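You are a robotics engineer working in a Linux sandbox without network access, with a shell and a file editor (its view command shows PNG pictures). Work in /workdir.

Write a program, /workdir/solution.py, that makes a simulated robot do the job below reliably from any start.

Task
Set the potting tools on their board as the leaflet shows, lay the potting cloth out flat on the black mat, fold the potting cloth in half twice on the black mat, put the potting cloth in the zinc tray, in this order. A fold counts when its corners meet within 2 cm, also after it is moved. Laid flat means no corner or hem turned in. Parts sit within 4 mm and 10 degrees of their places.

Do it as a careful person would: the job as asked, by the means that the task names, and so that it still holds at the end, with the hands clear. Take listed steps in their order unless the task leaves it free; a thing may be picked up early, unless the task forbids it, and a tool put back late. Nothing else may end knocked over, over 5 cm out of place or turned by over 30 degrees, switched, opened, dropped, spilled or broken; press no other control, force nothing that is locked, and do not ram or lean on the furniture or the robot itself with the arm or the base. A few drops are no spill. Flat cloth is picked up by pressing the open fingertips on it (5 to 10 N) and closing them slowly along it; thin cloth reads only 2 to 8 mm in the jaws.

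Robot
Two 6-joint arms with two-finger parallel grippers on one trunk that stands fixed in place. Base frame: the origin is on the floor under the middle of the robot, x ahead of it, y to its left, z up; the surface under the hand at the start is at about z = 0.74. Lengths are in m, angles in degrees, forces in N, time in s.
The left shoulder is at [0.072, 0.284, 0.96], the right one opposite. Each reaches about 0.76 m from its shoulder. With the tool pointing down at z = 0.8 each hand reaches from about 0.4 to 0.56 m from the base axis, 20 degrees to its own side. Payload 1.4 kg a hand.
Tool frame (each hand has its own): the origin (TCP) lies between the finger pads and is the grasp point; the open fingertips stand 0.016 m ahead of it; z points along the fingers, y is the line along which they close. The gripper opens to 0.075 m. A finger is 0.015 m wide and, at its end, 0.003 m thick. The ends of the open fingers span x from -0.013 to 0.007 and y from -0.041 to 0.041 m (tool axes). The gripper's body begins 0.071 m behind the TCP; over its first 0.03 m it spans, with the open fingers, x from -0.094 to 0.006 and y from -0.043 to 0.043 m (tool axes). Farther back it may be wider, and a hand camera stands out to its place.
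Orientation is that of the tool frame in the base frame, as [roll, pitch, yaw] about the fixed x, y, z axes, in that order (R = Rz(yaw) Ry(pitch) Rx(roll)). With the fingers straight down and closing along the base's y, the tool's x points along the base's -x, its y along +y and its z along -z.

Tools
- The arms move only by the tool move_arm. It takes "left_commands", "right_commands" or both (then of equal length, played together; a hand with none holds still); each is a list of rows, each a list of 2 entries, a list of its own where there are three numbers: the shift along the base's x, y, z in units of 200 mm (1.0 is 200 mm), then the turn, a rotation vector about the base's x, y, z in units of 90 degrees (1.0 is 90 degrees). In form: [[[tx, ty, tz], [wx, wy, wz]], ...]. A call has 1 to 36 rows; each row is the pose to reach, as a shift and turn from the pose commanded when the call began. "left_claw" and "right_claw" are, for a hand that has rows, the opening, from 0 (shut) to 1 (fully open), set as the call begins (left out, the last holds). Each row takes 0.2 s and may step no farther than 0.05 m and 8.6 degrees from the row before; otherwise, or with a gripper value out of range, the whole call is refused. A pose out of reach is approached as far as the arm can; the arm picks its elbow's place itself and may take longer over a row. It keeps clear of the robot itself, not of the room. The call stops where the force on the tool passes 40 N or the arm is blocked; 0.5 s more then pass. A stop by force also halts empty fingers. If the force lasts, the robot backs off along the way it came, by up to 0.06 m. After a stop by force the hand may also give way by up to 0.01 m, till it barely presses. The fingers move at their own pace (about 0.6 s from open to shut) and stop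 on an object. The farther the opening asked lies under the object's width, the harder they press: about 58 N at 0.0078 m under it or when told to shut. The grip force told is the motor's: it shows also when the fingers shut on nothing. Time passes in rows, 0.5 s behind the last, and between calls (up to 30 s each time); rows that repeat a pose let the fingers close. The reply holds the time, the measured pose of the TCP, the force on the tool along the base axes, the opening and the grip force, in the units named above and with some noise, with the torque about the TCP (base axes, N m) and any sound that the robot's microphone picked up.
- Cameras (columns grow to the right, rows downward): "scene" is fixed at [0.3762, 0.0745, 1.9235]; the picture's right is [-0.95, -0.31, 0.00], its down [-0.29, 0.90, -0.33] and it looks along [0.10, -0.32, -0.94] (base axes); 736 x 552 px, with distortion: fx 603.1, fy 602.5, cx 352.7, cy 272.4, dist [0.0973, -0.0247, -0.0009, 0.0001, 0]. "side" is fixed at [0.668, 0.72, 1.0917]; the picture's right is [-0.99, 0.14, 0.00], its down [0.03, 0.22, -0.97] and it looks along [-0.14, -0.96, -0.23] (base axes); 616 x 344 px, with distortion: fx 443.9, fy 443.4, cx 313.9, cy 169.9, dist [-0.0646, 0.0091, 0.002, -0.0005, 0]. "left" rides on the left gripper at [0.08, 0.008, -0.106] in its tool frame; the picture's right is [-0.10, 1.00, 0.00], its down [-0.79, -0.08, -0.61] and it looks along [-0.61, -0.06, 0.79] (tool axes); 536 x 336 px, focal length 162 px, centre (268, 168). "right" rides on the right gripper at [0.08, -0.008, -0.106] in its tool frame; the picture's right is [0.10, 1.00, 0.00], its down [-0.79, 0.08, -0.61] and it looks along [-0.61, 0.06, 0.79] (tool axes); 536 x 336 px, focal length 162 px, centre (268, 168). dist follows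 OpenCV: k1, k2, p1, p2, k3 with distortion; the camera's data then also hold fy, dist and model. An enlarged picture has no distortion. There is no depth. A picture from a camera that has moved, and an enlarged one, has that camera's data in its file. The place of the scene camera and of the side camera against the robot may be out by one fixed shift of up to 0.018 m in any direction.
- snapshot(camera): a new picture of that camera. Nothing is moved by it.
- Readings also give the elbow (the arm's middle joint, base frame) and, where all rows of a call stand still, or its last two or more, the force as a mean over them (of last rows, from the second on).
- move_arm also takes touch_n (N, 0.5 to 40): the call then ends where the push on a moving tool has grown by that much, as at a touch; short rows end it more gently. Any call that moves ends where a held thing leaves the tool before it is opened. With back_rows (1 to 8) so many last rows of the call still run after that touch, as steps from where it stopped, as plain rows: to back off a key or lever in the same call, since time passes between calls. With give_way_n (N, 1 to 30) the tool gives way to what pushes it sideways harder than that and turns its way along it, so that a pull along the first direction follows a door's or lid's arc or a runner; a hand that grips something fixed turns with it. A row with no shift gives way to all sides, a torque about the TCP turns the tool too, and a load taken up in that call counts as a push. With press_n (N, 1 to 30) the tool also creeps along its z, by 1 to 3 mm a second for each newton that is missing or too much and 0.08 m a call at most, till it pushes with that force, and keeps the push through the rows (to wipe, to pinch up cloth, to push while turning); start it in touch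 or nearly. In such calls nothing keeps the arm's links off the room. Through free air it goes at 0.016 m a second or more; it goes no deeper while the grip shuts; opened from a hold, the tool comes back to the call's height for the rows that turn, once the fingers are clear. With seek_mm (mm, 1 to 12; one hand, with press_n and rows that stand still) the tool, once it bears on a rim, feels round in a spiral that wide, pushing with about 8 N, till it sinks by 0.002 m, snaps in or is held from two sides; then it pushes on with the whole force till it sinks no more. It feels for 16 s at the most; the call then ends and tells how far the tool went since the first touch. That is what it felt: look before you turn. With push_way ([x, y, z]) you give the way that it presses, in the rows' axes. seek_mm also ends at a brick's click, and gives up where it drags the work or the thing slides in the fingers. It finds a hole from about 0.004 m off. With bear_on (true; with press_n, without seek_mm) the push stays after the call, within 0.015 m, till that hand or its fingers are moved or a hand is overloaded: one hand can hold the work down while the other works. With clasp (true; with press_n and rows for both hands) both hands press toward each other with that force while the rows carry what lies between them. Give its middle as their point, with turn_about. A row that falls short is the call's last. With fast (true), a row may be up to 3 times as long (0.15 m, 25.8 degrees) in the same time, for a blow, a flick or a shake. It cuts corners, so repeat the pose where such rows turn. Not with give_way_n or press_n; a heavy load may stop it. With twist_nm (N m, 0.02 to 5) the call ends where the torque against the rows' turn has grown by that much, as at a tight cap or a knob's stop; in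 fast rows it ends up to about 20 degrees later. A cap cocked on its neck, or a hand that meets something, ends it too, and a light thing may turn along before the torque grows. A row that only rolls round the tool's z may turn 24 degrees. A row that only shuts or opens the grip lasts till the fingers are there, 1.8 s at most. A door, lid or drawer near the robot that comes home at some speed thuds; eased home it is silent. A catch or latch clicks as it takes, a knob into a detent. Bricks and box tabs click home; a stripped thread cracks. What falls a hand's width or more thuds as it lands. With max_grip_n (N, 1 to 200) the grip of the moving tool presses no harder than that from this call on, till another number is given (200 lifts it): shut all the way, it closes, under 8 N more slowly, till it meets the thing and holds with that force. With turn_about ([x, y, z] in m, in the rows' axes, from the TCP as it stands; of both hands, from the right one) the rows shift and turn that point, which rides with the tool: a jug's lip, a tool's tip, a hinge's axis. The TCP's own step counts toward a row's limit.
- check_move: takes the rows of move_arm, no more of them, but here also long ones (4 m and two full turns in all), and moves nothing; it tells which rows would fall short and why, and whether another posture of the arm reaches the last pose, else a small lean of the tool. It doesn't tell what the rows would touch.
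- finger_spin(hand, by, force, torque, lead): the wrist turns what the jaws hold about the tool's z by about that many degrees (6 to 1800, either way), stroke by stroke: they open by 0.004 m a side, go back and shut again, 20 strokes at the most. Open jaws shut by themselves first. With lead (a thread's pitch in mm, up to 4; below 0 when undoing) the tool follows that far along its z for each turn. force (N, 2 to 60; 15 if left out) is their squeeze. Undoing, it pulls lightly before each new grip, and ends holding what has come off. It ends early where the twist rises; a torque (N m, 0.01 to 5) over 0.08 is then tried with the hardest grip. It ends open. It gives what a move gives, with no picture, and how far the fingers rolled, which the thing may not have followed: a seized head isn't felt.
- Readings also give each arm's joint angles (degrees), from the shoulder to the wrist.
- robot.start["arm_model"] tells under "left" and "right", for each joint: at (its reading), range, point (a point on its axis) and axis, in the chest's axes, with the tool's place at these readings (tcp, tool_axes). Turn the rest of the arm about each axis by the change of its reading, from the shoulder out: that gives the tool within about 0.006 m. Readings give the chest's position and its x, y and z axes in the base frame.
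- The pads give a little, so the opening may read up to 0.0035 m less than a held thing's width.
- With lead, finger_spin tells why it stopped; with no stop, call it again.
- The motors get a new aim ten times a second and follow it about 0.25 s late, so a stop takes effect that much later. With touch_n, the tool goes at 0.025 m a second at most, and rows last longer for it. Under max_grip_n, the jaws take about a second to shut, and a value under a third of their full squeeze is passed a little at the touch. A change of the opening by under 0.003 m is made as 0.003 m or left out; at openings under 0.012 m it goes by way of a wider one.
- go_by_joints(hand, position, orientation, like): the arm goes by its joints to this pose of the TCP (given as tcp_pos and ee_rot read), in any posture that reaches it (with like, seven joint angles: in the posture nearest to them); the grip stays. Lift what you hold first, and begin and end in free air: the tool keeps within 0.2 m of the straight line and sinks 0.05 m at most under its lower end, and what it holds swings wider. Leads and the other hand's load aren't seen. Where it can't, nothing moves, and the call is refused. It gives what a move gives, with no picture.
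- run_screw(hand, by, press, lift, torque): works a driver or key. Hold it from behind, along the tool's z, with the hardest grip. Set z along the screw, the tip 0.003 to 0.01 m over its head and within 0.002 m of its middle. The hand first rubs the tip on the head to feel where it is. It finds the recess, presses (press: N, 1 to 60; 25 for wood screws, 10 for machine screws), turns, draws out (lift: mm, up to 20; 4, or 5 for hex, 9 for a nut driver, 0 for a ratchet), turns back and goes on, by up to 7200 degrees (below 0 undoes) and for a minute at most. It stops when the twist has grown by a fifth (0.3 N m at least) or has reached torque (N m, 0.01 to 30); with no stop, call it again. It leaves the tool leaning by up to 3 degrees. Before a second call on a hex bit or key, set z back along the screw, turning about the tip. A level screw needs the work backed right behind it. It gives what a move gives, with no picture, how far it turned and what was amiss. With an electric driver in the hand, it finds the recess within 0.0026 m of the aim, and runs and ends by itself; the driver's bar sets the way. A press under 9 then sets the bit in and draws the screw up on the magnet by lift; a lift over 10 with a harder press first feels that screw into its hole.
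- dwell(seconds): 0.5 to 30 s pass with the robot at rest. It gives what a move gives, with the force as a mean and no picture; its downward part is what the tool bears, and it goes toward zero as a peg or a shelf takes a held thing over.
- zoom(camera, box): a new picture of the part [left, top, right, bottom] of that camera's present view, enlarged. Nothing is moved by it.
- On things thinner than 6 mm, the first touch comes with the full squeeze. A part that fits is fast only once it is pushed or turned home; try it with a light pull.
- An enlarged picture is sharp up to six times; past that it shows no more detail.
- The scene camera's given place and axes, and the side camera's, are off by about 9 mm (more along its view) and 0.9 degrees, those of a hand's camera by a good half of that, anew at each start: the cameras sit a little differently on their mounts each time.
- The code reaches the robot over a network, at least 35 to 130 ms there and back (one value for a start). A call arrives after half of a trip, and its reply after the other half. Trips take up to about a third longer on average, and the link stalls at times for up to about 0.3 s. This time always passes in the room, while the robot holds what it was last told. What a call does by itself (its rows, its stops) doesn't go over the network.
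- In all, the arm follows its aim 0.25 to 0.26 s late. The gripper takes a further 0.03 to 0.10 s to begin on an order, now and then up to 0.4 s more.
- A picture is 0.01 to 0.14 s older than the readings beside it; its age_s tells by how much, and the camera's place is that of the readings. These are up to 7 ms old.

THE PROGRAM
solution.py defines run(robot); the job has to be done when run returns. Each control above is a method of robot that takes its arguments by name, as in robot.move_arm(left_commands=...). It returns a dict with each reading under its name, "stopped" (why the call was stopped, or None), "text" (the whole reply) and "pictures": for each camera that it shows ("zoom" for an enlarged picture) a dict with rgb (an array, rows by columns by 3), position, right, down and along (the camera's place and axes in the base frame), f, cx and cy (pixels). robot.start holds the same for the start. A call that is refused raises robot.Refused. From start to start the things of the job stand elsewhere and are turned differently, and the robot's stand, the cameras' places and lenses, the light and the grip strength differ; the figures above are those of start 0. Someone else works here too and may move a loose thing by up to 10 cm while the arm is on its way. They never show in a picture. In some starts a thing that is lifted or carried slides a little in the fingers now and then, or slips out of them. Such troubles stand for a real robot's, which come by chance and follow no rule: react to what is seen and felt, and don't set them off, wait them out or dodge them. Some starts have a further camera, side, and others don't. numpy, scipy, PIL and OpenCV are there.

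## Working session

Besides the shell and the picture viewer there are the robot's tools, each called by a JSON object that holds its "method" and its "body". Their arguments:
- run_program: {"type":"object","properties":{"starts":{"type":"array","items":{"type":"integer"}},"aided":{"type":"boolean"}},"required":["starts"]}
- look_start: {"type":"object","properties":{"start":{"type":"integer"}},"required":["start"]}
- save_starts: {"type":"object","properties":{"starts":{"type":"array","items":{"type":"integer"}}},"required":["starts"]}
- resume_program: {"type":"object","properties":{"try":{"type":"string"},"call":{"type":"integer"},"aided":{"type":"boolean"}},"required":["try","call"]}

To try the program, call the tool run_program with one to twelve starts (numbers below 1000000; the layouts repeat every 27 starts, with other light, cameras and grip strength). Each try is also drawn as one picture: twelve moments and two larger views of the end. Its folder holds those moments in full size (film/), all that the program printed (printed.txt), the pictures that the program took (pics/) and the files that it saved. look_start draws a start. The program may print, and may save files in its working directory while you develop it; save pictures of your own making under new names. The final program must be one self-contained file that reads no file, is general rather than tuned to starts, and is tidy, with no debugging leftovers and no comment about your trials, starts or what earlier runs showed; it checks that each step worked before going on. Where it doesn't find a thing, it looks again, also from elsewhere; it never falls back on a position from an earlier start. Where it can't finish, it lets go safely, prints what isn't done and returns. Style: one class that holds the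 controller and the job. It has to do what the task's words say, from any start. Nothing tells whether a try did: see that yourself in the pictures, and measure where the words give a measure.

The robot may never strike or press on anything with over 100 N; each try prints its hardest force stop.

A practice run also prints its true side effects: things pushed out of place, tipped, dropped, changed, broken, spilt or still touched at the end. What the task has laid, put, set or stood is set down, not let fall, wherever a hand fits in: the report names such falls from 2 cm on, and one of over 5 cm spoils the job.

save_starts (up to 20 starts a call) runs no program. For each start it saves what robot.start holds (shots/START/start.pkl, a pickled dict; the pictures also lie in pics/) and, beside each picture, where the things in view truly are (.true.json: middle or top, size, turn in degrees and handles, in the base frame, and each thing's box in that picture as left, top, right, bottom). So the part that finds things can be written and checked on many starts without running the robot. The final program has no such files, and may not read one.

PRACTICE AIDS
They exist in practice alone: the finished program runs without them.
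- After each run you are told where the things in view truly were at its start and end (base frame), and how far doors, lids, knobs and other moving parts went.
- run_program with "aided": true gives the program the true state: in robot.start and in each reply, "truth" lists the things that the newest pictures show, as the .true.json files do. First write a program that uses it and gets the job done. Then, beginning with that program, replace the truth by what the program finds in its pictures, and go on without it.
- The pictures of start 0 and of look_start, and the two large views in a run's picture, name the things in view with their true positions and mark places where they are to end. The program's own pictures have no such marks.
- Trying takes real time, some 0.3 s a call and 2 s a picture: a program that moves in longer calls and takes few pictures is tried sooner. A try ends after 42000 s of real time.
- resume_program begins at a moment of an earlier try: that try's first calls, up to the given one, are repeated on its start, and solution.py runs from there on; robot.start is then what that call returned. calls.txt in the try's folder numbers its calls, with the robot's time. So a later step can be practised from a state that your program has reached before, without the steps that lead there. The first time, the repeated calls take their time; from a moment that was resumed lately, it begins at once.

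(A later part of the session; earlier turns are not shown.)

```bash
cd /workdir; cut -c1-220 runs/071_start17/dev.txt | tail -n +5; python fg.py runs/071_start17 1
```

```text
open hand left
   mid s 0 z 1/2 [0, 0] [[-176 63 2] [-179 61 1] [167 72 1] [168 69 2]] MAX 4 [4.3, 3.7]
   [short] 437 r as the arm can: row 1 (row 1: the arm can't take that pose from this posture; short by 0.0 m and 9.0 degrees) right_tcp_pos: [0.4751, -0.179, 0.7555] right_ee_rot: [179.9, -24.0, 87.3] right_ft_forc
   shut s 0 z 5/2 [0, 0] [[-171 17 2] [-172 15 1] [166 22 1] [166 21 3]] MAX 2 [4.7, 3.7]
   hems moved [ 15.  18. -19. -22.]
   back s -69 z 128/185 [9, 9] [[-35 -20 3] [-34 -21 1] [60 -40 1] [68 -37 1]] MAX 9 [4.7, 3.7]
   roll s 22 z 127/185 [9, 8] [[-87 -29 2] [-85 -30 1] [-11 -33 2] [5 -26 1]] MAX 76 [4.7, 3.7]
   roll s 71 z 127/186 [9, 8] [[-84 -27 2] [-82 -28 1] [-40 -27 1] [-26 -17 1]] MAX 59 [4.7, 3.7]
   roll s 111 z 128/187 [9, 8] [[-78 -30 3] [-76 -31 1] [-36 -26 1] [-25 -14 1]] MAX 56 [4.7, 3.7]
   roll s 139 z 129/187 [9, 9] [[-83 -27 2] [-81 -29 1] [-41 -24 1] [-32 -13 1]] MAX 53 [4.7, 3.7]
   down s 165 z 98/120 [0, 0] [[-114 -28 2] [-112 -30 1] [-70 -21 1] [-65 -15 1]] MAX 50 [4.7, 3.7]
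real {'snapshot': 14, 'zoom': 13, 'go_by_joints': 11, 'move_arm': 162, 'move_armP': 73} cpu 2
```

View /workdir/tmp/m.png

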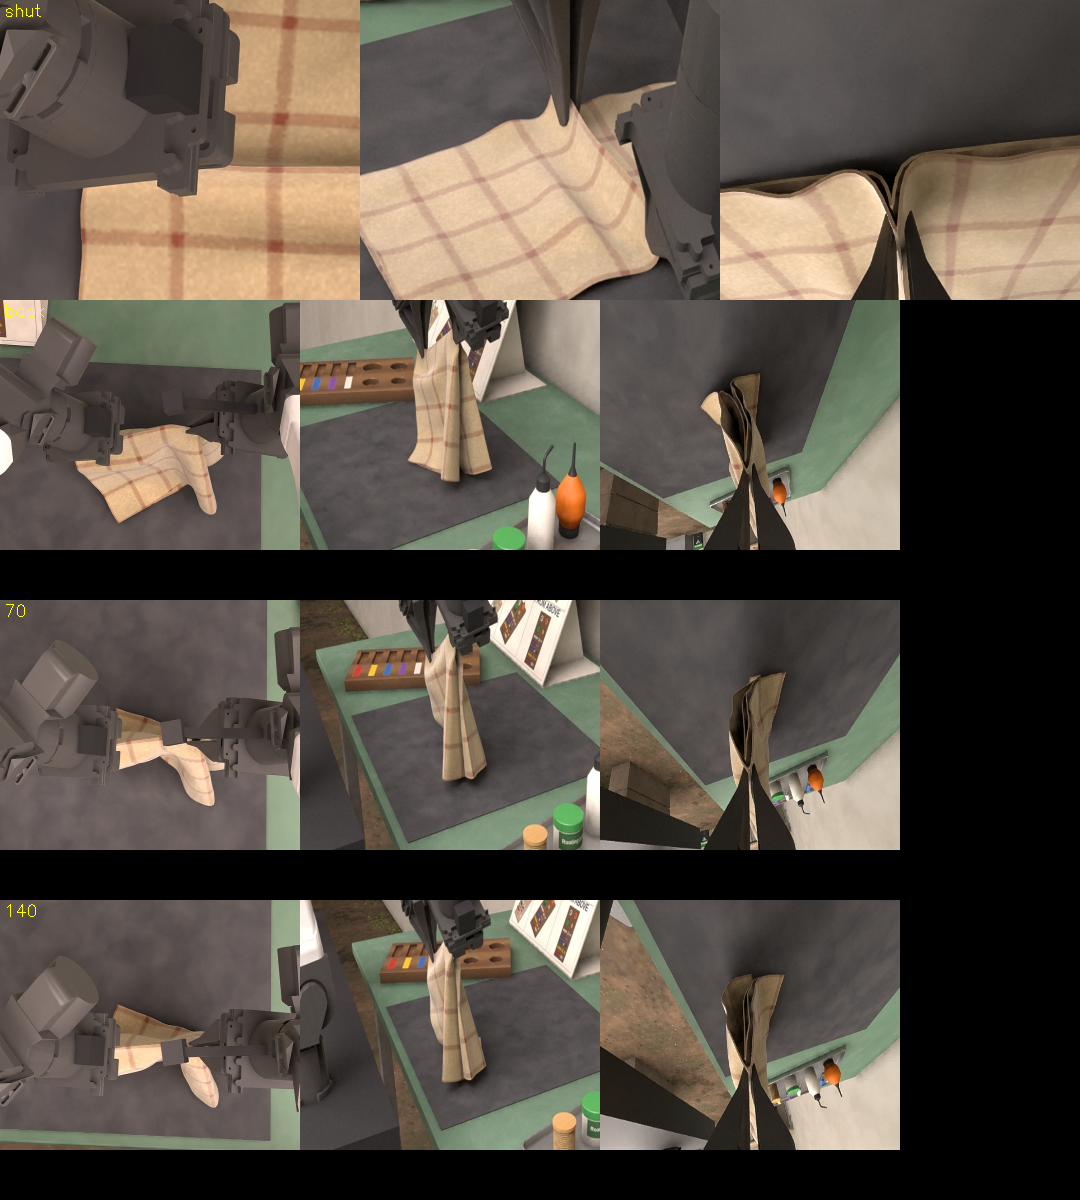

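```bash
cd /workdir && wc -l src/*.py && cat src/p_cloth.py
```

```text
   211 src/a_geom.py
   256 src/b_vision.py
   107 src/c_body.py
    92 src/d_space.py
   214 src/e_cloth_vision.py
   320 src/f_items.py
   288 src/g_arms.py
   175 src/h_plan.py
   455 src/k_items.py
   194 src/m_room.py
   459 src/p_cloth.py
   260 src/q_fold.py
    36 src/r_job.py
  3067 total

    # ------------------------------------------------------------ handling the cloth

    def look_at_cloth(self, name="scene", near=None, half=0.36):
        """The cloth as a camera shows it round the mat or round a place, or None."""
        grid = lift_to(plan_points(self.mat[:2, 3] if near is None else near, half), MAT_Z + 0.002)
        cam = self.zoom_on(name, grid[::len(grid) - 1, ::len(grid) - 1].reshape(-1, 3))
        hidden = cam.covered.astype(np.uint8)
        paint_hull(hidden, cam, apply(self.board, box_corners([0, 0, -0.01], [*BOARD_HALF + 0.003, 0.011])))
        for part in [s for parts in self.item_solids().values() for s in parts]:
            paint_hull(hidden, cam, apply(part.T, box_corners([0, 0, 0], part.half + part.radius * np.array([1, 1, 0]))))
        pixels = project(cam, grid)
        tones, unknown = sample(cam.tones, pixels), (sample(hidden, pixels) > 0) | ~in_view(cam, pixels)
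        unknown[[0, -1]] = unknown[:, [0, -1]] = True
        unknown |= apply(inverse(self.table_frame()), grid)[..., 0] < -MAT_HALF[0] - 0.012
        on_mat = (np.abs(apply(inverse(self.mat), grid)[..., :2]) < MAT_HALF).all(2)
        bare = on_mat & ~unknown & (tones[..., 0] - tones[..., 1] < 0.13)
        if bare.sum() > 2000:
            tones[..., :2] -= np.median(tones[bare], 0)[:2] - 0.02
        view = cloth_view(grid[0, 0, :2], tones, unknown, near)
        if view: view.rgb = sample(cam.rgb, pixels); view.tones = tones; view.unk = unknown  # DEV
        return view

    def pinch_options(self, hand, point, along, gap, play=0.2, moves=(), height=MAT_Z):
        """Tool poses that set both fingertips on the mat, closing about along a heading, and can go on by these moves; and their costs."""
        options = [(off, hand_axes(along + off + side, lean)) for off in np.unique([-play, 0, play])
                   for side in (-math.pi / 2, math.pi / 2) for lean in np.radians(np.arange(-28, 41, 4))]
        T = tip_poses(np.array([R for _, R in options]), lift_to(point, height))
        slack, room = self.pose_quality(hand, T, gap, skip=("table", OTHER[hand]))
        for move in [pose(p=0.05 * UP), *moves]:
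            slack = np.minimum(slack, self.angles_for(hand, move @ T)[1])
        return T, (3 * np.abs([off for off, _ in options]) + 4 * (1 + T[:, 2, 2]) + 4 * np.maximum(0.25 - slack, 0)
                   + 60 * np.maximum(0.025 - room, 0) + 50 * ((slack < 0.03) | (room < 0.006)))

    def pinch_pair(self, points, along, gap, play=0.0):
        """Poses for both hands to pinch at their points side by side, and their cost."""
        (A, a), (B, b) = (self.pinch_options(h, points[h], along[h], gap, play) for h in HANDS)
        i, k = np.unravel_index(np.argsort(a[:, None] + b, axis=None)[:1300], (len(a), len(b)))
        cost = a[i] + b[k]
        if cost[0] < 50:
            cost += 2 * crowding(self.arms_apart({"left": A[i], "right": B[k]}, gap))
        return {"left": A[i[cost.argmin()]], "right": B[k[cost.argmin()]]}, float(cost.min())

    def work_jaws(self, hands, gap, rows=1, **options):
        """Sets the opening while the arms keep their aim."""
        call = {}
        for h in hands:
            call[h + "_commands"], call[h + "_claw"] = [[[0, 0, 0], [0, 0, 0]]] * rows, min(1.0, gap / FULL_GAP)
        self.reading = self.robot.move_arm(**call, **options)
        for h in hands:
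            self.aim_lost[h] = bool(self.aim_lost[h] or self.reading["stopped"] or "press_n" in options)

    def push(self, hands, force):
        """Options of a move that keep the fingertips pressed straight down."""
        return {"press_n": force, "push_way": unit(sum(unit(give(h, self.motor_angles(h))[1]) for h in hands)).tolist()}

    def touch_down(self, poses, gap, force, within=0.01):
        """Sets the open fingertips of one or both hands on the cloth, this near their places along the closing line, and presses."""
        aims = dict(poses)
        for _ in range(3):
            self.follow({h: [shifted(T, z * UP) for z in (0.027, 0.02, 0.014)] for h, T in aims.items()}, 0.025)
            for h, T in aims.items():
                self.settle(h, shifted(T, 0.014 * UP), 0.0015, 2)
            self.follow({h: [shifted(T, 0.001 * UP)] for h, T in aims.items()}, 0.006, free=False, still=1)
            misses = {h: (self.tip(h) - apply(poses[h], FINGERTIP)) * [1, 1, 0] for h in aims}
            aims = {h: shifted(T, -0.7 * misses[h]) for h, T in aims.items() if abs(misses[h] @ T[:3, 1]) > within}
            if not aims:
                break
            log('   again', {h: np.round(misses[h] * 1e3, 1) for h in aims})  # DEV
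        self.trail = [{h: self.tip(h) for h in poses}]  # DEV
        angles = {h: self.angles_for(h, shifted(self.where(h), np.clip(T[2, 3] - 0.001 - self.where(h)[2, 3], -0.004, 0) * UP))[0] for h, T in poses.items()}
        self.play({h: [q + force * give(h, q)[0]] for h, q in angles.items()})
        self.work_jaws(poses, gap, 2, **self.push(poses, force))
        self.trail.append({h: self.tip(h) for h in poses})  # DEV

    def pinch(self, poses, gap, lift=0.025, within=0.01):
        """Presses the open fingertips on the cloth and shuts them slowly; tells whether they hold cloth."""
        self.touch_down(poses, gap, 7, within)
        for grip in (6, 25):
            self.work_jaws(poses, 0, max_grip_n=grip, **self.push(poses, 7))
        self.trail.append({h: self.tip(h) for h in poses})  # DEV
        self.follow({h: [shifted(self.where(h), lift * UP)] for h in poses}, 0.015)
        for h, T in poses.items(): log('   pinch', h, 'lean', round(np.degrees(np.arccos(-T[2, 2]))), self.gap(h), np.round((np.array([t[h] for t in self.trail]) - apply(T, FINGERTIP)) * 1e3).astype(int).tolist())  # DEV
        return all(map(self.holds_cloth, poses))

    def stroke(self, hand, T, by, gap, swing=0.0):
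        """Presses the fingertips on the cloth and draws it along the mat, turning it as well."""
        self.travel(hand, shifted(T, 0.05 * UP), gap, still=0)
        self.touch_down({hand: T}, gap, 3)
        start, by, count = self.where(hand), lift_to(by, 0.0), math.ceil(max(norm(by) / 0.01 + 0.4, abs(swing) / 0.07))
        parts = np.arange(1, count + 1) / count
        path = tip_poses(np.array([turn(s * swing * UP) @ start[:3, :3] for s in parts]), self.tip(hand) + np.outer(parts, by + STROKE_LAG * unit(by)))
        self.aim[hand] = self.motor_angles(hand)
        self.play({hand: list(self.angles_for(hand, path)[0])}, **self.push([hand], 3))
        self.trail.append({hand: self.tip(hand)})  # DEV
        self.follow({hand: [shifted(self.where(hand), 0.05 * UP)]}, 0.02, still=0)
        log('   stroke', hand, np.round(by * 1e3), round(np.degrees(swing)), np.round((np.array([t[hand] for t in self.trail]) - apply(T, FINGERTIP)) * 1e3).astype(int).tolist())  # DEV

    def holds_cloth(self, hand):
        return 0.001 < self.gap(hand) < 0.03

    def cloth_shift(self, hand, view, point):
        """How far the cloth round a point lies from where a view showed it, as a hand's camera sees it; None if it is not that cloth."""
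        near = self.look_at_cloth(hand, point, 0.06)
        if near is None:
            return None
        known = (near.unknown == 0).astype(np.float32)
        wider = plan_sample(view, view.red, plan_points(point, 0.082))
        scores = np.nan_to_num(cv2.matchTemplate(wider, near.red, cv2.TM_CCOEFF_NORMED, mask=known), posinf=0, neginf=0)
        scores = cv2.resize(scores, None, fx=4, fy=4, interpolation=cv2.INTER_CUBIC)
        shift = 0.022 - ((np.array(cv2.minMaxLoc(scores)[3]) + 0.5) / 4 - 0.5) * PLAN_STEP
        log('   shift', hand, np.round(shift * 1e3, 1), '%.2f' % scores.max(), 'known %.2f' % known.mean()); dev_near(self, near, view, point)  # DEV
        return shift if scores.max() > 0.6 and np.abs(shift).max() < 0.021 else None

    def let_go(self, hands, gap=0.04):
        self.work_jaws(hands, gap)
        self.follow({h: [shifted(self.where(h), 0.07 * UP)] for h in hands}, 0.025, still=0)

    def stretch(self, longest):
        """Draws the hands apart until the cloth between them is taut; gives the length that it has between them."""
        poses = {h: self.where(h) for h in HANDS}
        span = self.tip("left") - self.tip("right")
        wanted = reached = norm(span)
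        while wanted < longest and wanted - reached < 0.02 and all(map(self.holds_cloth, HANDS)):
            wanted += 0.03
            self.follow({h: [shifted(poses[h], SIDE[h] * unit(span) * (wanted - norm(span)) / 2)] for h in HANDS}, 0.02, free=False)
            reached = norm(self.tip("left") - self.tip("right"))
        log('   stretch %.3f -> %.3f %.3f' % (norm(span), wanted, reached), self.gap('left'), self.gap('right'))  # DEV
        return reached - 0.6 * (wanted - reached)

    # ------------------------------------------------------------ laying the cloth down

    def ground_costs(self):
        """A map of how unfit each place round the mat is for the cloth, and one of the room that a hand has there."""
        grid = box_grid(self.mat[:2, 3], (0.6, 0.6), 0.01, MAT_Z + 0.008)
        parts = self.furniture()
        tall = [s for group in self.item_solids().values() for s in group if s.half[2] > 0.015]

        def away(solids, z=0.0):
            return np.min([distance_to(s, grid + z * UP) for s in solids] + [np.ones(len(grid))], 0)

        def within(distance, margin):
            return np.clip(1 - distance / margin, 0, 1)

        off_mat, tray = distance_to(solid(self.mat, (*MAT_HALF, 0.1)), grid), [solid(self.tray, (*TRAY_HALF, TRAY_RIM))]
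        platform = away([solid(pose(p=PLATFORM[0]), PLATFORM[1] + [0, 0, 0.1])])
        front = apply(inverse(self.table_frame()), grid)[:, 0] + MAT_HALF[0] + 0.012
        cost = (np.clip(off_mat / 0.015 + 0.5, 0, 1) + 8 * np.maximum(off_mat, 0) + 6 * within(away(tray), 0.015)
                + 15 * within(away(parts["board"]), 0.02) + 15 * within(away(tall), 0.06) + 6 * within(platform, 0.02)
                + 6 * within(away(parts["leaflet"], 0.03), 0.02) + 4 * within(front, 0.01))
        room = np.min([away(tray + parts["board"]), away(tall) - 0.03, platform - 0.02, front + 0.01], 0)
        return NS(origin=grid[0, :2], cost=cost.reshape(121, 121), room=room.reshape(121, 121), front=front.reshape(121, 121))

    def lay_options(self, hands, span, outline, drag, central=False):
        """Places to lay the cloth, best first. The hands end a span apart; outline(s) is the cloth's half width s behind them."""
        ground, (behind, widths) = self.ground_costs(), np.array(outline).T
        s = np.linspace(behind[0], behind[-1], 13)
        shape = np.array([(-b, w * k) for b, w in zip(s, np.interp(s, behind, widths)) for k in np.linspace(-1, 1, 13)])
        trail = shape[-13:] - [drag, 0]
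        middles = box_grid(self.mat[:2, 3], (0.15, 0.15), 0.01)[:, :2]
        options = []
        for way in heading(self.mat[:, 0]) + np.radians(np.arange(0, 360, 10)):
            m = direction(way)
            axes, fronts = np.array([m, across(m)]), middles + m * behind[-1] / 2
            aim = self.mat[:2, 3] + 0.055 * m if central else [self.mat[0, 3] - 0.02, 0.0]
            common = (map_value(ground, ground.cost, fronts[:, None] + shape @ axes).mean(1)
                      + 0.04 * map_value(ground, ground.cost, fronts[:, None] + trail @ axes).mean(1)
                      + 0.3 * np.abs(middles - aim).sum(1))
            for side in (1, -1) if len(hands) == 2 else (0,):
                if side * m[0] < -0.2:
                    continue
                cost, ends = common + 0.1 * (1 - side * m[0]) * abs(side), {}
                for h in hands:
                    ends[h] = fronts + side * SIDE[h] * across(m) * span / 2
                    last, first = (np.linalg.norm(p - SHOULDER[h][:2], axis=1) for p in (ends[h], ends[h] - m * behind[-1]))
                    cost = cost + (4 * np.maximum(last - 0.63, 0) + 20 * np.maximum(last - 0.68, 0) + 6 * np.maximum(0.2 - last, 0)
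                                   + 3 * np.maximum(first - 0.63, 0) + 20 * np.maximum(first - 0.72, 0) + 6 * np.maximum(0.19 - first, 0)
                                   + 12 * np.maximum(0.03 - map_value(ground, ground.room, ends[h]), 0))
                k = cost.argmin()
                options.append(NS(cost=float(cost[k]), way=m, side=side, ends={h: ends[h][k] for h in hands}))
        return sorted(options, key=lambda o: o.cost)

    def lay_route(self, end, way, length, drag, ground=MAT_Z):
        """Where a hand goes to trail hanging cloth of this length onto the ground and to end at a place."""
        steps = [(-length - drag - 0.015, length + 0.035), (-length - drag + 0.125, length - 0.04), (-0.09, 0.12),
                 (-0.025, 0.04), (0.012, 0.03), (0.0, 0.005)]
        return [np.r_[end + s * way, ground + z] for s, z in steps]

    def lay_down(self, options, length, grips):
        """Takes the hanging cloth to the first place that the arms can serve and lays it there; gives that place."""
        starts = {h: self.where(h) for h in grips}
        for option, drag in [(o, d) for o in options[:4] for d in (0.07, 0.035, 0.0)] + [(o, 0.0) for o in options[4:12]]:
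            routes = {h: self.lay_route(option.ends[h], option.way, length, drag) for h in grips}
            if any(distance_to(solid(pose(p=PLATFORM[0]), PLATFORM[1] + [0, 0, 1]), r[0]) < 0.025 for r in routes.values()):
                continue
            axes = {h: [turn([0, 0, heading(-option.way) - grips[h].inward]) @ grips[h].pose[:3, :3]] * len(routes[h]) for h in grips}
            plans, cost = self.plan_routes(starts, routes, axes)
            if cost < 50:
                log('   lay', 'way %.0f' % np.degrees(heading(option.way)), 'cost %.2f %.1f' % (option.cost, cost), 'drag', drag, 'len %.2f' % length, list(option.ends.values()))  # DEV
                self.follow(plans, 0.03, free=False)
                return option
        return None

    # ------------------------------------------------------------ spreading the cloth

    def reach_for(self, hand, spots):
        """How hard it is for a hand to pinch each spot, and where: one that is too far off has to be stroked nearer first."""
        count, ground = len(spots.hem), self.ground_costs()
        efforts = [self.pinch_options(hand, spots.points[k], heading(spots.along[k]), PINCH_GAP)[1].min() for k in np.arange(1, count + 1, 3) % count]
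        efforts, handy = np.repeat(efforts, 3)[:count], ground.origin + 0.01 * np.argwhere((ground.room > 0.05) & (ground.cost < 2))
        handy = np.vstack([handy[np.linalg.norm(handy - SHOULDER[hand][:2], axis=1) < EASY_REACH], SHOULDER[hand][:2]])
< truncated lines 227-245 >
...interp(span[..., 1] / (np.linalg.norm(span, axis=2) + 1e-9), [-0.5, -0.3, 1.0], [-50, -0.6, 0]))
        best, near = NS(score=-1.5, grips=None), np.linalg.norm(spots.points[:, None] - spots.points, axis=2) < 0.025
        for _ in range(25 * both):
            i, k = np.unravel_index(score.argmax(), score.shape)
            if score[i, k] < best.score:
                break
            pair = {"left": i, "right": k}
            poses, cost = self.pinch_pair({h: places[h][pair[h]] for h in HANDS}, {h: heading(spots.along[pair[h]]) for h in HANDS}, PINCH_GAP, 0.2)
            rating = score[i, k] - 0.3 * crowding(self.arms_apart({h: poses[h][None] for h in HANDS}, PINCH_GAP))[0]
            if cost < 50 and rating > best.score:
                best = NS(score=rating, grips={h: grip(h, pair[h], poses[h]) for h in HANDS})
                best.text = 'score %.2f worth %.1f %.1f hold %.1f len %.3f dir %d cost %.1f fetch %s' % (score[i, k], spots.worth[i], spots.worth[k], hold_worth(spots)[i, k], norm(spots.points[i] - spots.points[k]), np.degrees(heading(span[i, k])), cost, [int(1e3 * norm(g.point - g.spot)) for g in best.grips.values()])  # DEV
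            score[np.ix_(near[i], near[k])] = -math.inf
        if best.grips:
            log('   pair', best.text)  # DEV
            return best.grips
        hand = max(HANDS, key=lambda h: worth[h].max())
        k = worth[hand].argmax()
        poses, costs = self.pinch_options(hand, places[hand][k], heading(spots.along[k]), PINCH_GAP)
        return {hand: grip(hand, k, poses[costs.argmin()])} if costs.min() < 50 else None

    def grip_anew(self, hand, grip, camera):
        """The grip at about the same place as a camera shows the cloth now, or None."""
        view = self.look_at_cloth(camera, grip.point, 0.13)
        if view is None:
            return None
        spots = edge_spots(view)
        off = np.linalg.norm(spots.points - grip.point, axis=1)
        k = np.argmax(spots.worth - (off / 0.03) ** 2 + spots.along @ grip.along)
        T, cost = self.pinch_options(hand, spots.points[k], heading(spots.along[k]), PINCH_GAP)
        cost += (3 * (3 - (T[:, :3, :3] * grip.pose[:3, :3]).sum((1, 2)))
                 + 2 * crowding(self.arms_apart({hand: T, OTHER[hand]: self.where(OTHER[hand])[None]}, PINCH_GAP)))
        log('   moved', hand, camera, np.round((spots.points[k] - grip.point) * 1e3), 'hem %.1f worth %.1f cost %.1f' % (spots.hem[k], spots.worth[k], cost.min()))  # DEV
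        if off[k] > 0.045 or spots.worth[k] < -1.5 or cost.min() >= 50:
            return None
        return NS(spot=grip.spot, point=spots.points[k], along=spots.along[k], hem=spots.hem[k], pose=T[cost.argmin()])

    def take_edge(self, hand, grip):
        """Looks at a spot of the edge once more and pinches it; gives the grip that holds, or None."""
        for attempt in range(3):
            seen = self.grip_anew(hand, grip, "scene")
            if seen is None:
                self.travel(hand, shifted(grip.pose, 0.1 * UP), PINCH_GAP)
                seen = self.grip_anew(hand, grip, hand)
            if seen is None:
                break
            grip, gap = seen, PINCH_GAP + 0.005 * attempt
            T = shifted(grip.pose, lift_to(0.006 * attempt * across(grip.along), 0.0))
            self.travel(hand, shifted(T, 0.07 * UP), gap, still=0)
            dev_pinch(self, hand, T)  # DEV
            if self.pinch({hand: T}, gap):
                return grip
            self.let_go([hand], PINCH_GAP)
        return None

    def lay_from_one_hand(self, hand, grip):
        """Draws the cloth over the mat with the one hand that holds it."""
        grip.inward = heading(self.mat[:2, 3] - self.tip(hand)[:2])
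        self.carry({hand: [np.r_[(self.tip(hand)[:2] + self.mat[:2, 3]) / 2, max(self.tip(hand)[2], MAT_Z + 0.25)]]})
        return self.lay_down(self.lay_options([hand], 0.0, [(0.0, 0.03), (0.34, 0.14)], 0.07), 0.36, {hand: grip})

    def lay_from_both_hands(self, view, held):
        """Lifts the cloth, draws it taut and lays it down, if it can with the side that lay up still up."""
        span, middle = held["left"].spot - held["right"].spot, (held["left"].spot + held["right"].spot) / 2
        body = (view.middle - middle) @ across(unit(span))
        width = norm(self.tip("left") - self.tip("right"))
        first = self.lay_options(HANDS, 0.3, [(-0.045, 0.17), (0.33, HALF_SIDE)], 0.07)[0]
        line = first.ends["left"] - first.ends["right"]
        over = (first.ends["left"] + first.ends["right"]) / 2 - 0.18 * first.way
        up = {h: np.r_[self.tip(h)[:2] + 0.3 * (view.middle - middle), MAT_Z + 0.16] for h in HANDS}
        high = {h: np.r_[over + SIDE[h] * unit(line) * max(width, min(width + 0.04, 0.2)) / 2, MAT_Z + 0.41] for h in HANDS}
        swing = turn([0, 0, wrap(heading(line) - heading(span))])
        if not self.carry({h: [up[h], high[h]] for h in HANDS}, {h: [held[h].pose[:3, :3], swing @ held[h].pose[:3, :3]] for h in HANDS}):
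            log('   NO LIFT')  # DEV
            return None
        width = self.stretch(0.47)
        if not all(map(self.holds_cloth, HANDS)):
            return None
        dev_hang(self)  # DEV
        length = float(np.interp(width, [0.2, 0.3, 0.37, 0.43], [0.39, 0.33, 0.315, 0.29]))
        outline = [(-0.02, width / 2 + 0.02), (length, min(width / 2 + 0.05, HALF_SIDE))]
        options = sorted(self.lay_options(HANDS, width, outline, 0.07, 0.32 < width < 0.38), key=lambda o: o.cost + 1.0 * (o.side * body < -0.04))
        log('   flip', round(body, 3), options[0].side)  # DEV
        for side in (options[0].side, -options[0].side):
            for h in HANDS:
                held[h].inward = heading(span) + side * math.pi / 2
            laid = self.lay_down([o for o in options if o.side == side], length, held)
            if laid:
                return laid
        return None

    def put_down(self, gap=0.04):
        """Brings whatever cloth the hands still hold down to the mat, and lets go."""
        hands = [h for h in HANDS if self.gap(h) < 0.03 and np.abs(self.motor_angles(h) - PARKED).max() > 0.1]
        for _ in range(3):
            high = [h for h in hands if self.holds_cloth(h) and self.tip(h)[2] > MAT_Z + 0.03]
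            if high:
                inward = self.mat[:2, 3] - np.mean([self.tip(h)[:2] for h in high], 0)
                log('   put down', high)  # DEV
                any(self.carry({h: [np.r_[self.tip(h)[:2] + s * inward, MAT_Z + 0.015]] for h in high}, free=False) for s in (0.7, 1.0, 0.3, 0.0))
        if hands:
            self.let_go(hands, gap)

    def spread_once(self, view, grips):
        """Takes the cloth by its edge, with both hands or one, and lays it down anew; gives the way that its free side trails."""
        held = {}
        for grip in grips.values():
            if norm(grip.point - grip.spot) > 0 and self.draw_cloth(grip.spot + 0.008 * across(grip.along), grip.point - grip.spot, gap=0.035):
                self.park()
                dev_fetched(self, grips)  # DEV
        for hand in sorted(grips, key=lambda h: -grips[h].hem):
            grip = self.take_edge(hand, grips[hand])
            if grip is not None:
                held[hand] = grip
                if len(held) < len(grips):
                    self.carry({hand: [self.tip(hand) + lift_to(0.015 * unit(grips[OTHER[hand]].point - grip.point), 0.0)]}, still=0)
        laid = self.lay_from_both_hands(view, held) if len(held) == 2 else None
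        holding = [h for h in held if self.holds_cloth(h)]
        if len(holding) == 1 and (self.tip(holding[0])[2] > MAT_Z + 0.08 or view.share < 0.5 or len(grips) == 1):
            self.work_jaws([OTHER[holding[0]]], PINCH_GAP)
            self.park([OTHER[holding[0]]])
            laid = self.lay_from_one_hand(holding[0], held[holding[0]])
        self.put_down()
        return -laid.way if laid else np.zeros(2)

    # ------------------------------------------------------------ smoothing the cloth

    def cloth_in_sight(self):
        """The cloth, wherever it lies on the table, as the scene camera shows it or else a hand's; or None."""
        self.park()
        self.track_furniture(self.picture("scene"))
        looks = [("scene", middle) for middle in (None, *apply(self.table_frame(), [[0, 0.4, 0], [0, -0.4, 0]])[:, :2])]
        for camera, middle in itertools.chain(looks, ((hand, None) for hand in self.lookouts())):
            view = self.look_at_cloth(camera, middle)
            if view is not None and view.share > 0.08:
                return view
        return None

    def best_square(self, corners):
        """The corners of the nearest good place on the mat for the outspread cloth."""
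        ground, middle = self.ground_costs(), corners.mean(0)
        yaw = heading(sum(direction(heading(c - middle) - k * math.pi / 2) for k, c in enumerate(corners)))
        middles, options = box_grid(self.mat[:2, 3], (0.08, 0.08), 0.008)[:, :2], []
        for swing in np.radians(np.arange(-44, 45, 4)):
            cost = (8 * self.footprint_costs(ground, middles, direction(yaw + swing + math.pi / 4), (CLOTH_SIDE / 2 + 0.01,) * 2)
                    + np.linalg.norm(middles - middle, axis=1) + 0.2 * abs(swing) + 4 * np.maximum(middles[:, 0] - 0.5, 0))
            options.append((cost.min(), middles[cost.argmin()], yaw + swing))
        _, middle, yaw = min(options, key=lambda o: o[0])
        return np.array([middle + CLOTH_SIDE / math.sqrt(2) * direction(yaw + k * math.pi / 2) for k in range(4)])

    def draw_cloth(self, point, by, swing=0.0, gap=STROKE_GAP, height=MAT_Z):
        """Strokes the cloth from a point by a shift and a turn, with the hand that is best for it; tells whether one could."""
        options, moves = [], [flat_pose(*point + s * by, 0.0, s * swing) @ pose(p=-lift_to(point, 0.0)) for s in (0.5, 1.0)]
        for hand, off in itertools.product(HANDS, (0.0, 0.4, -0.4, 0.8, -0.8, 1.2, -1.2)):
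            T, cost = self.pinch_options(hand, point, heading(point - SHOULDER[hand][:2]) + math.pi / 2 + off, gap, 0.0, moves, height)
            _, room = self.pose_quality(hand, np.array(moves) @ T[cost.argmin()], gap, ("table", OTHER[hand]))
            options.append((cost.min() + 0.1 * abs(off) + norm(point - SHOULDER[hand][:2]) + 50 * (room.min() < 0.006), hand, T[cost.argmin()]))
        cost, hand, T = min(options, key=lambda o: o[0])
        if cost < 50:
            self.stroke(hand, T, by, gap, swing)
        return cost < 50

    def unroll(self, state, side):
        """Draws the cloth away from the side whose hem is rolled under, so that the mat turns it out; tells whether a hand could."""
        a, b, shorts = state.corners[side - 2], state.corners[side - 1], np.maximum(state.short[[side - 3, side - 1]], 0.006)
        ground, out, run = self.ground_costs(), across(unit(a - b)), min(0.045 + 1.1 * shorts.max(), 0.135)
        edge = a + (b - a) * (0.2 + 0.6 * shorts[1] / shorts.sum())
        ways = sorted((direction(heading(out) + off) for off in (0.0, 0.25, -0.25)),
                      key=lambda way: self.footprint_costs(ground, (a + b) / 2 - HALF_SIDE * out + run * way, out, (HALF_SIDE,) * 2) - 3 * way @ out)
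        strokes = [(edge - inset * out, part * run * way) for part in (1.0, 0.75) for inset in (0.035, 0.06, 0.09, 0.12) for way in ways
                   if map_value(ground, ground.front, edge + part * run * way) > -0.045]
        return any(map_value(ground, ground.room, point + by) > 0.035 and self.draw_cloth(point, by, gap=0.06) for point, by in strokes)

    def draw_corner(self, state, goal, worn):
        """Strokes the corner outward that most needs it, and has been least worn by strokes; gives the wear after that."""
        order = np.argsort([heading(turn(-heading(self.mat[:, 0]) * UP)[:2, :2] @ (c - state.middle)) for c in state.corners])
        out = np.array([unit(c - goal.mean(0)) for c in goal])
        hidden = np.maximum(state.missing, np.maximum(state.notches, np.roll(state.notches, 1)))
        short = np.maximum(state.short, 0)
        need = (np.roll(hidden, 2) + 0.5 * hidden + 0.4 * np.maximum(state.slack, 0) + 0.3 * (short + np.roll(short, 1))
                + 0.5 * ((goal - state.corners) * out).sum(1))
        for k in np.argsort(-(need + 0.01) * 0.45 ** worn[np.argsort(order)]):
            by = goal[k] - state.corners[k] + out[k] * min(0.008 + 1.5 * hidden[k - 2], 0.05)
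            outward = float(np.clip(by @ out[k], 0.016, 0.08))
            by = outward * out[k] + np.clip(by @ across(out[k]), -outward, outward) * across(out[k])
            point = state.corners[k] - out[k] * (0.036 + state.missing[k])
            if (state.missing[k] < 0.008 or k == state.missing.argmin()) and self.draw_cloth(point, by):
                return 0.7 * worn + (order == k)
        return worn

    def smooth(self, view, trailing):
        """Strokes the cloth outward until it lies square on the mat; gives the last view and whether it does."""
        worn, least, pulls = np.zeros(4), [], 0
        for _ in range(14):
            state = squareness(view)
            goal, side = self.best_square(state.corners), rolled_side(view, state, trailing)
            astray = np.linalg.norm(goal - state.corners, axis=1).max()
            dev_smooth(self, view, state, astray)  # DEV
            least.append(min(least[-1:] + [max(state.flaw, 0.4 * astray)]))
            if least[-1] < FLAT_FLAW and max(state.flaw, 0.4 * astray) < FLAT_FLAW:
                return view, True
            if view.share < 0.78 or (len(least) > 5 and least[-1] > least[-6] - 0.002):
                break
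            if side is None:
                worn = self.draw_corner(state, goal, worn)
            elif pulls < 3 and self.unroll(state, side):
                pulls += 1
            else:
                break
            view = self.cloth_in_sight()
            if view is None:
                break
        return view, view is not None and squareness(view).flaw < 1.4 * FLAT_FLAW

    def lay_flat(self):
        """Lays the cloth out until it lies flat on the mat; gives the view of it, or None."""
        rng, trailing, stalled, widest, self.heap = np.random.default_rng(int(self.reading["clock"])), np.zeros(2), 0, 0.0, []
        for _ in range(14):
            view = self.cloth_in_sight()
            if view is not None and view.share > 0.8 and squareness(view).flaw < 0.09:
                view, flat = self.smooth(view, trailing)
                if flat:
                    return view
            if view is None:
                continue
            stalled, widest = (0, view.share) if view.share > widest + 0.04 or stalled == 5 else (stalled + 1, widest)
            grips = self.choose_grips(view, trailing, rng, 0.03 + 0.07 * stalled, stalled < 5 or view.share > 0.68)
            dev_round(self, view, grips)  # DEV
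            trailing = self.spread_once(view, grips) if grips else trailing
        return None
```

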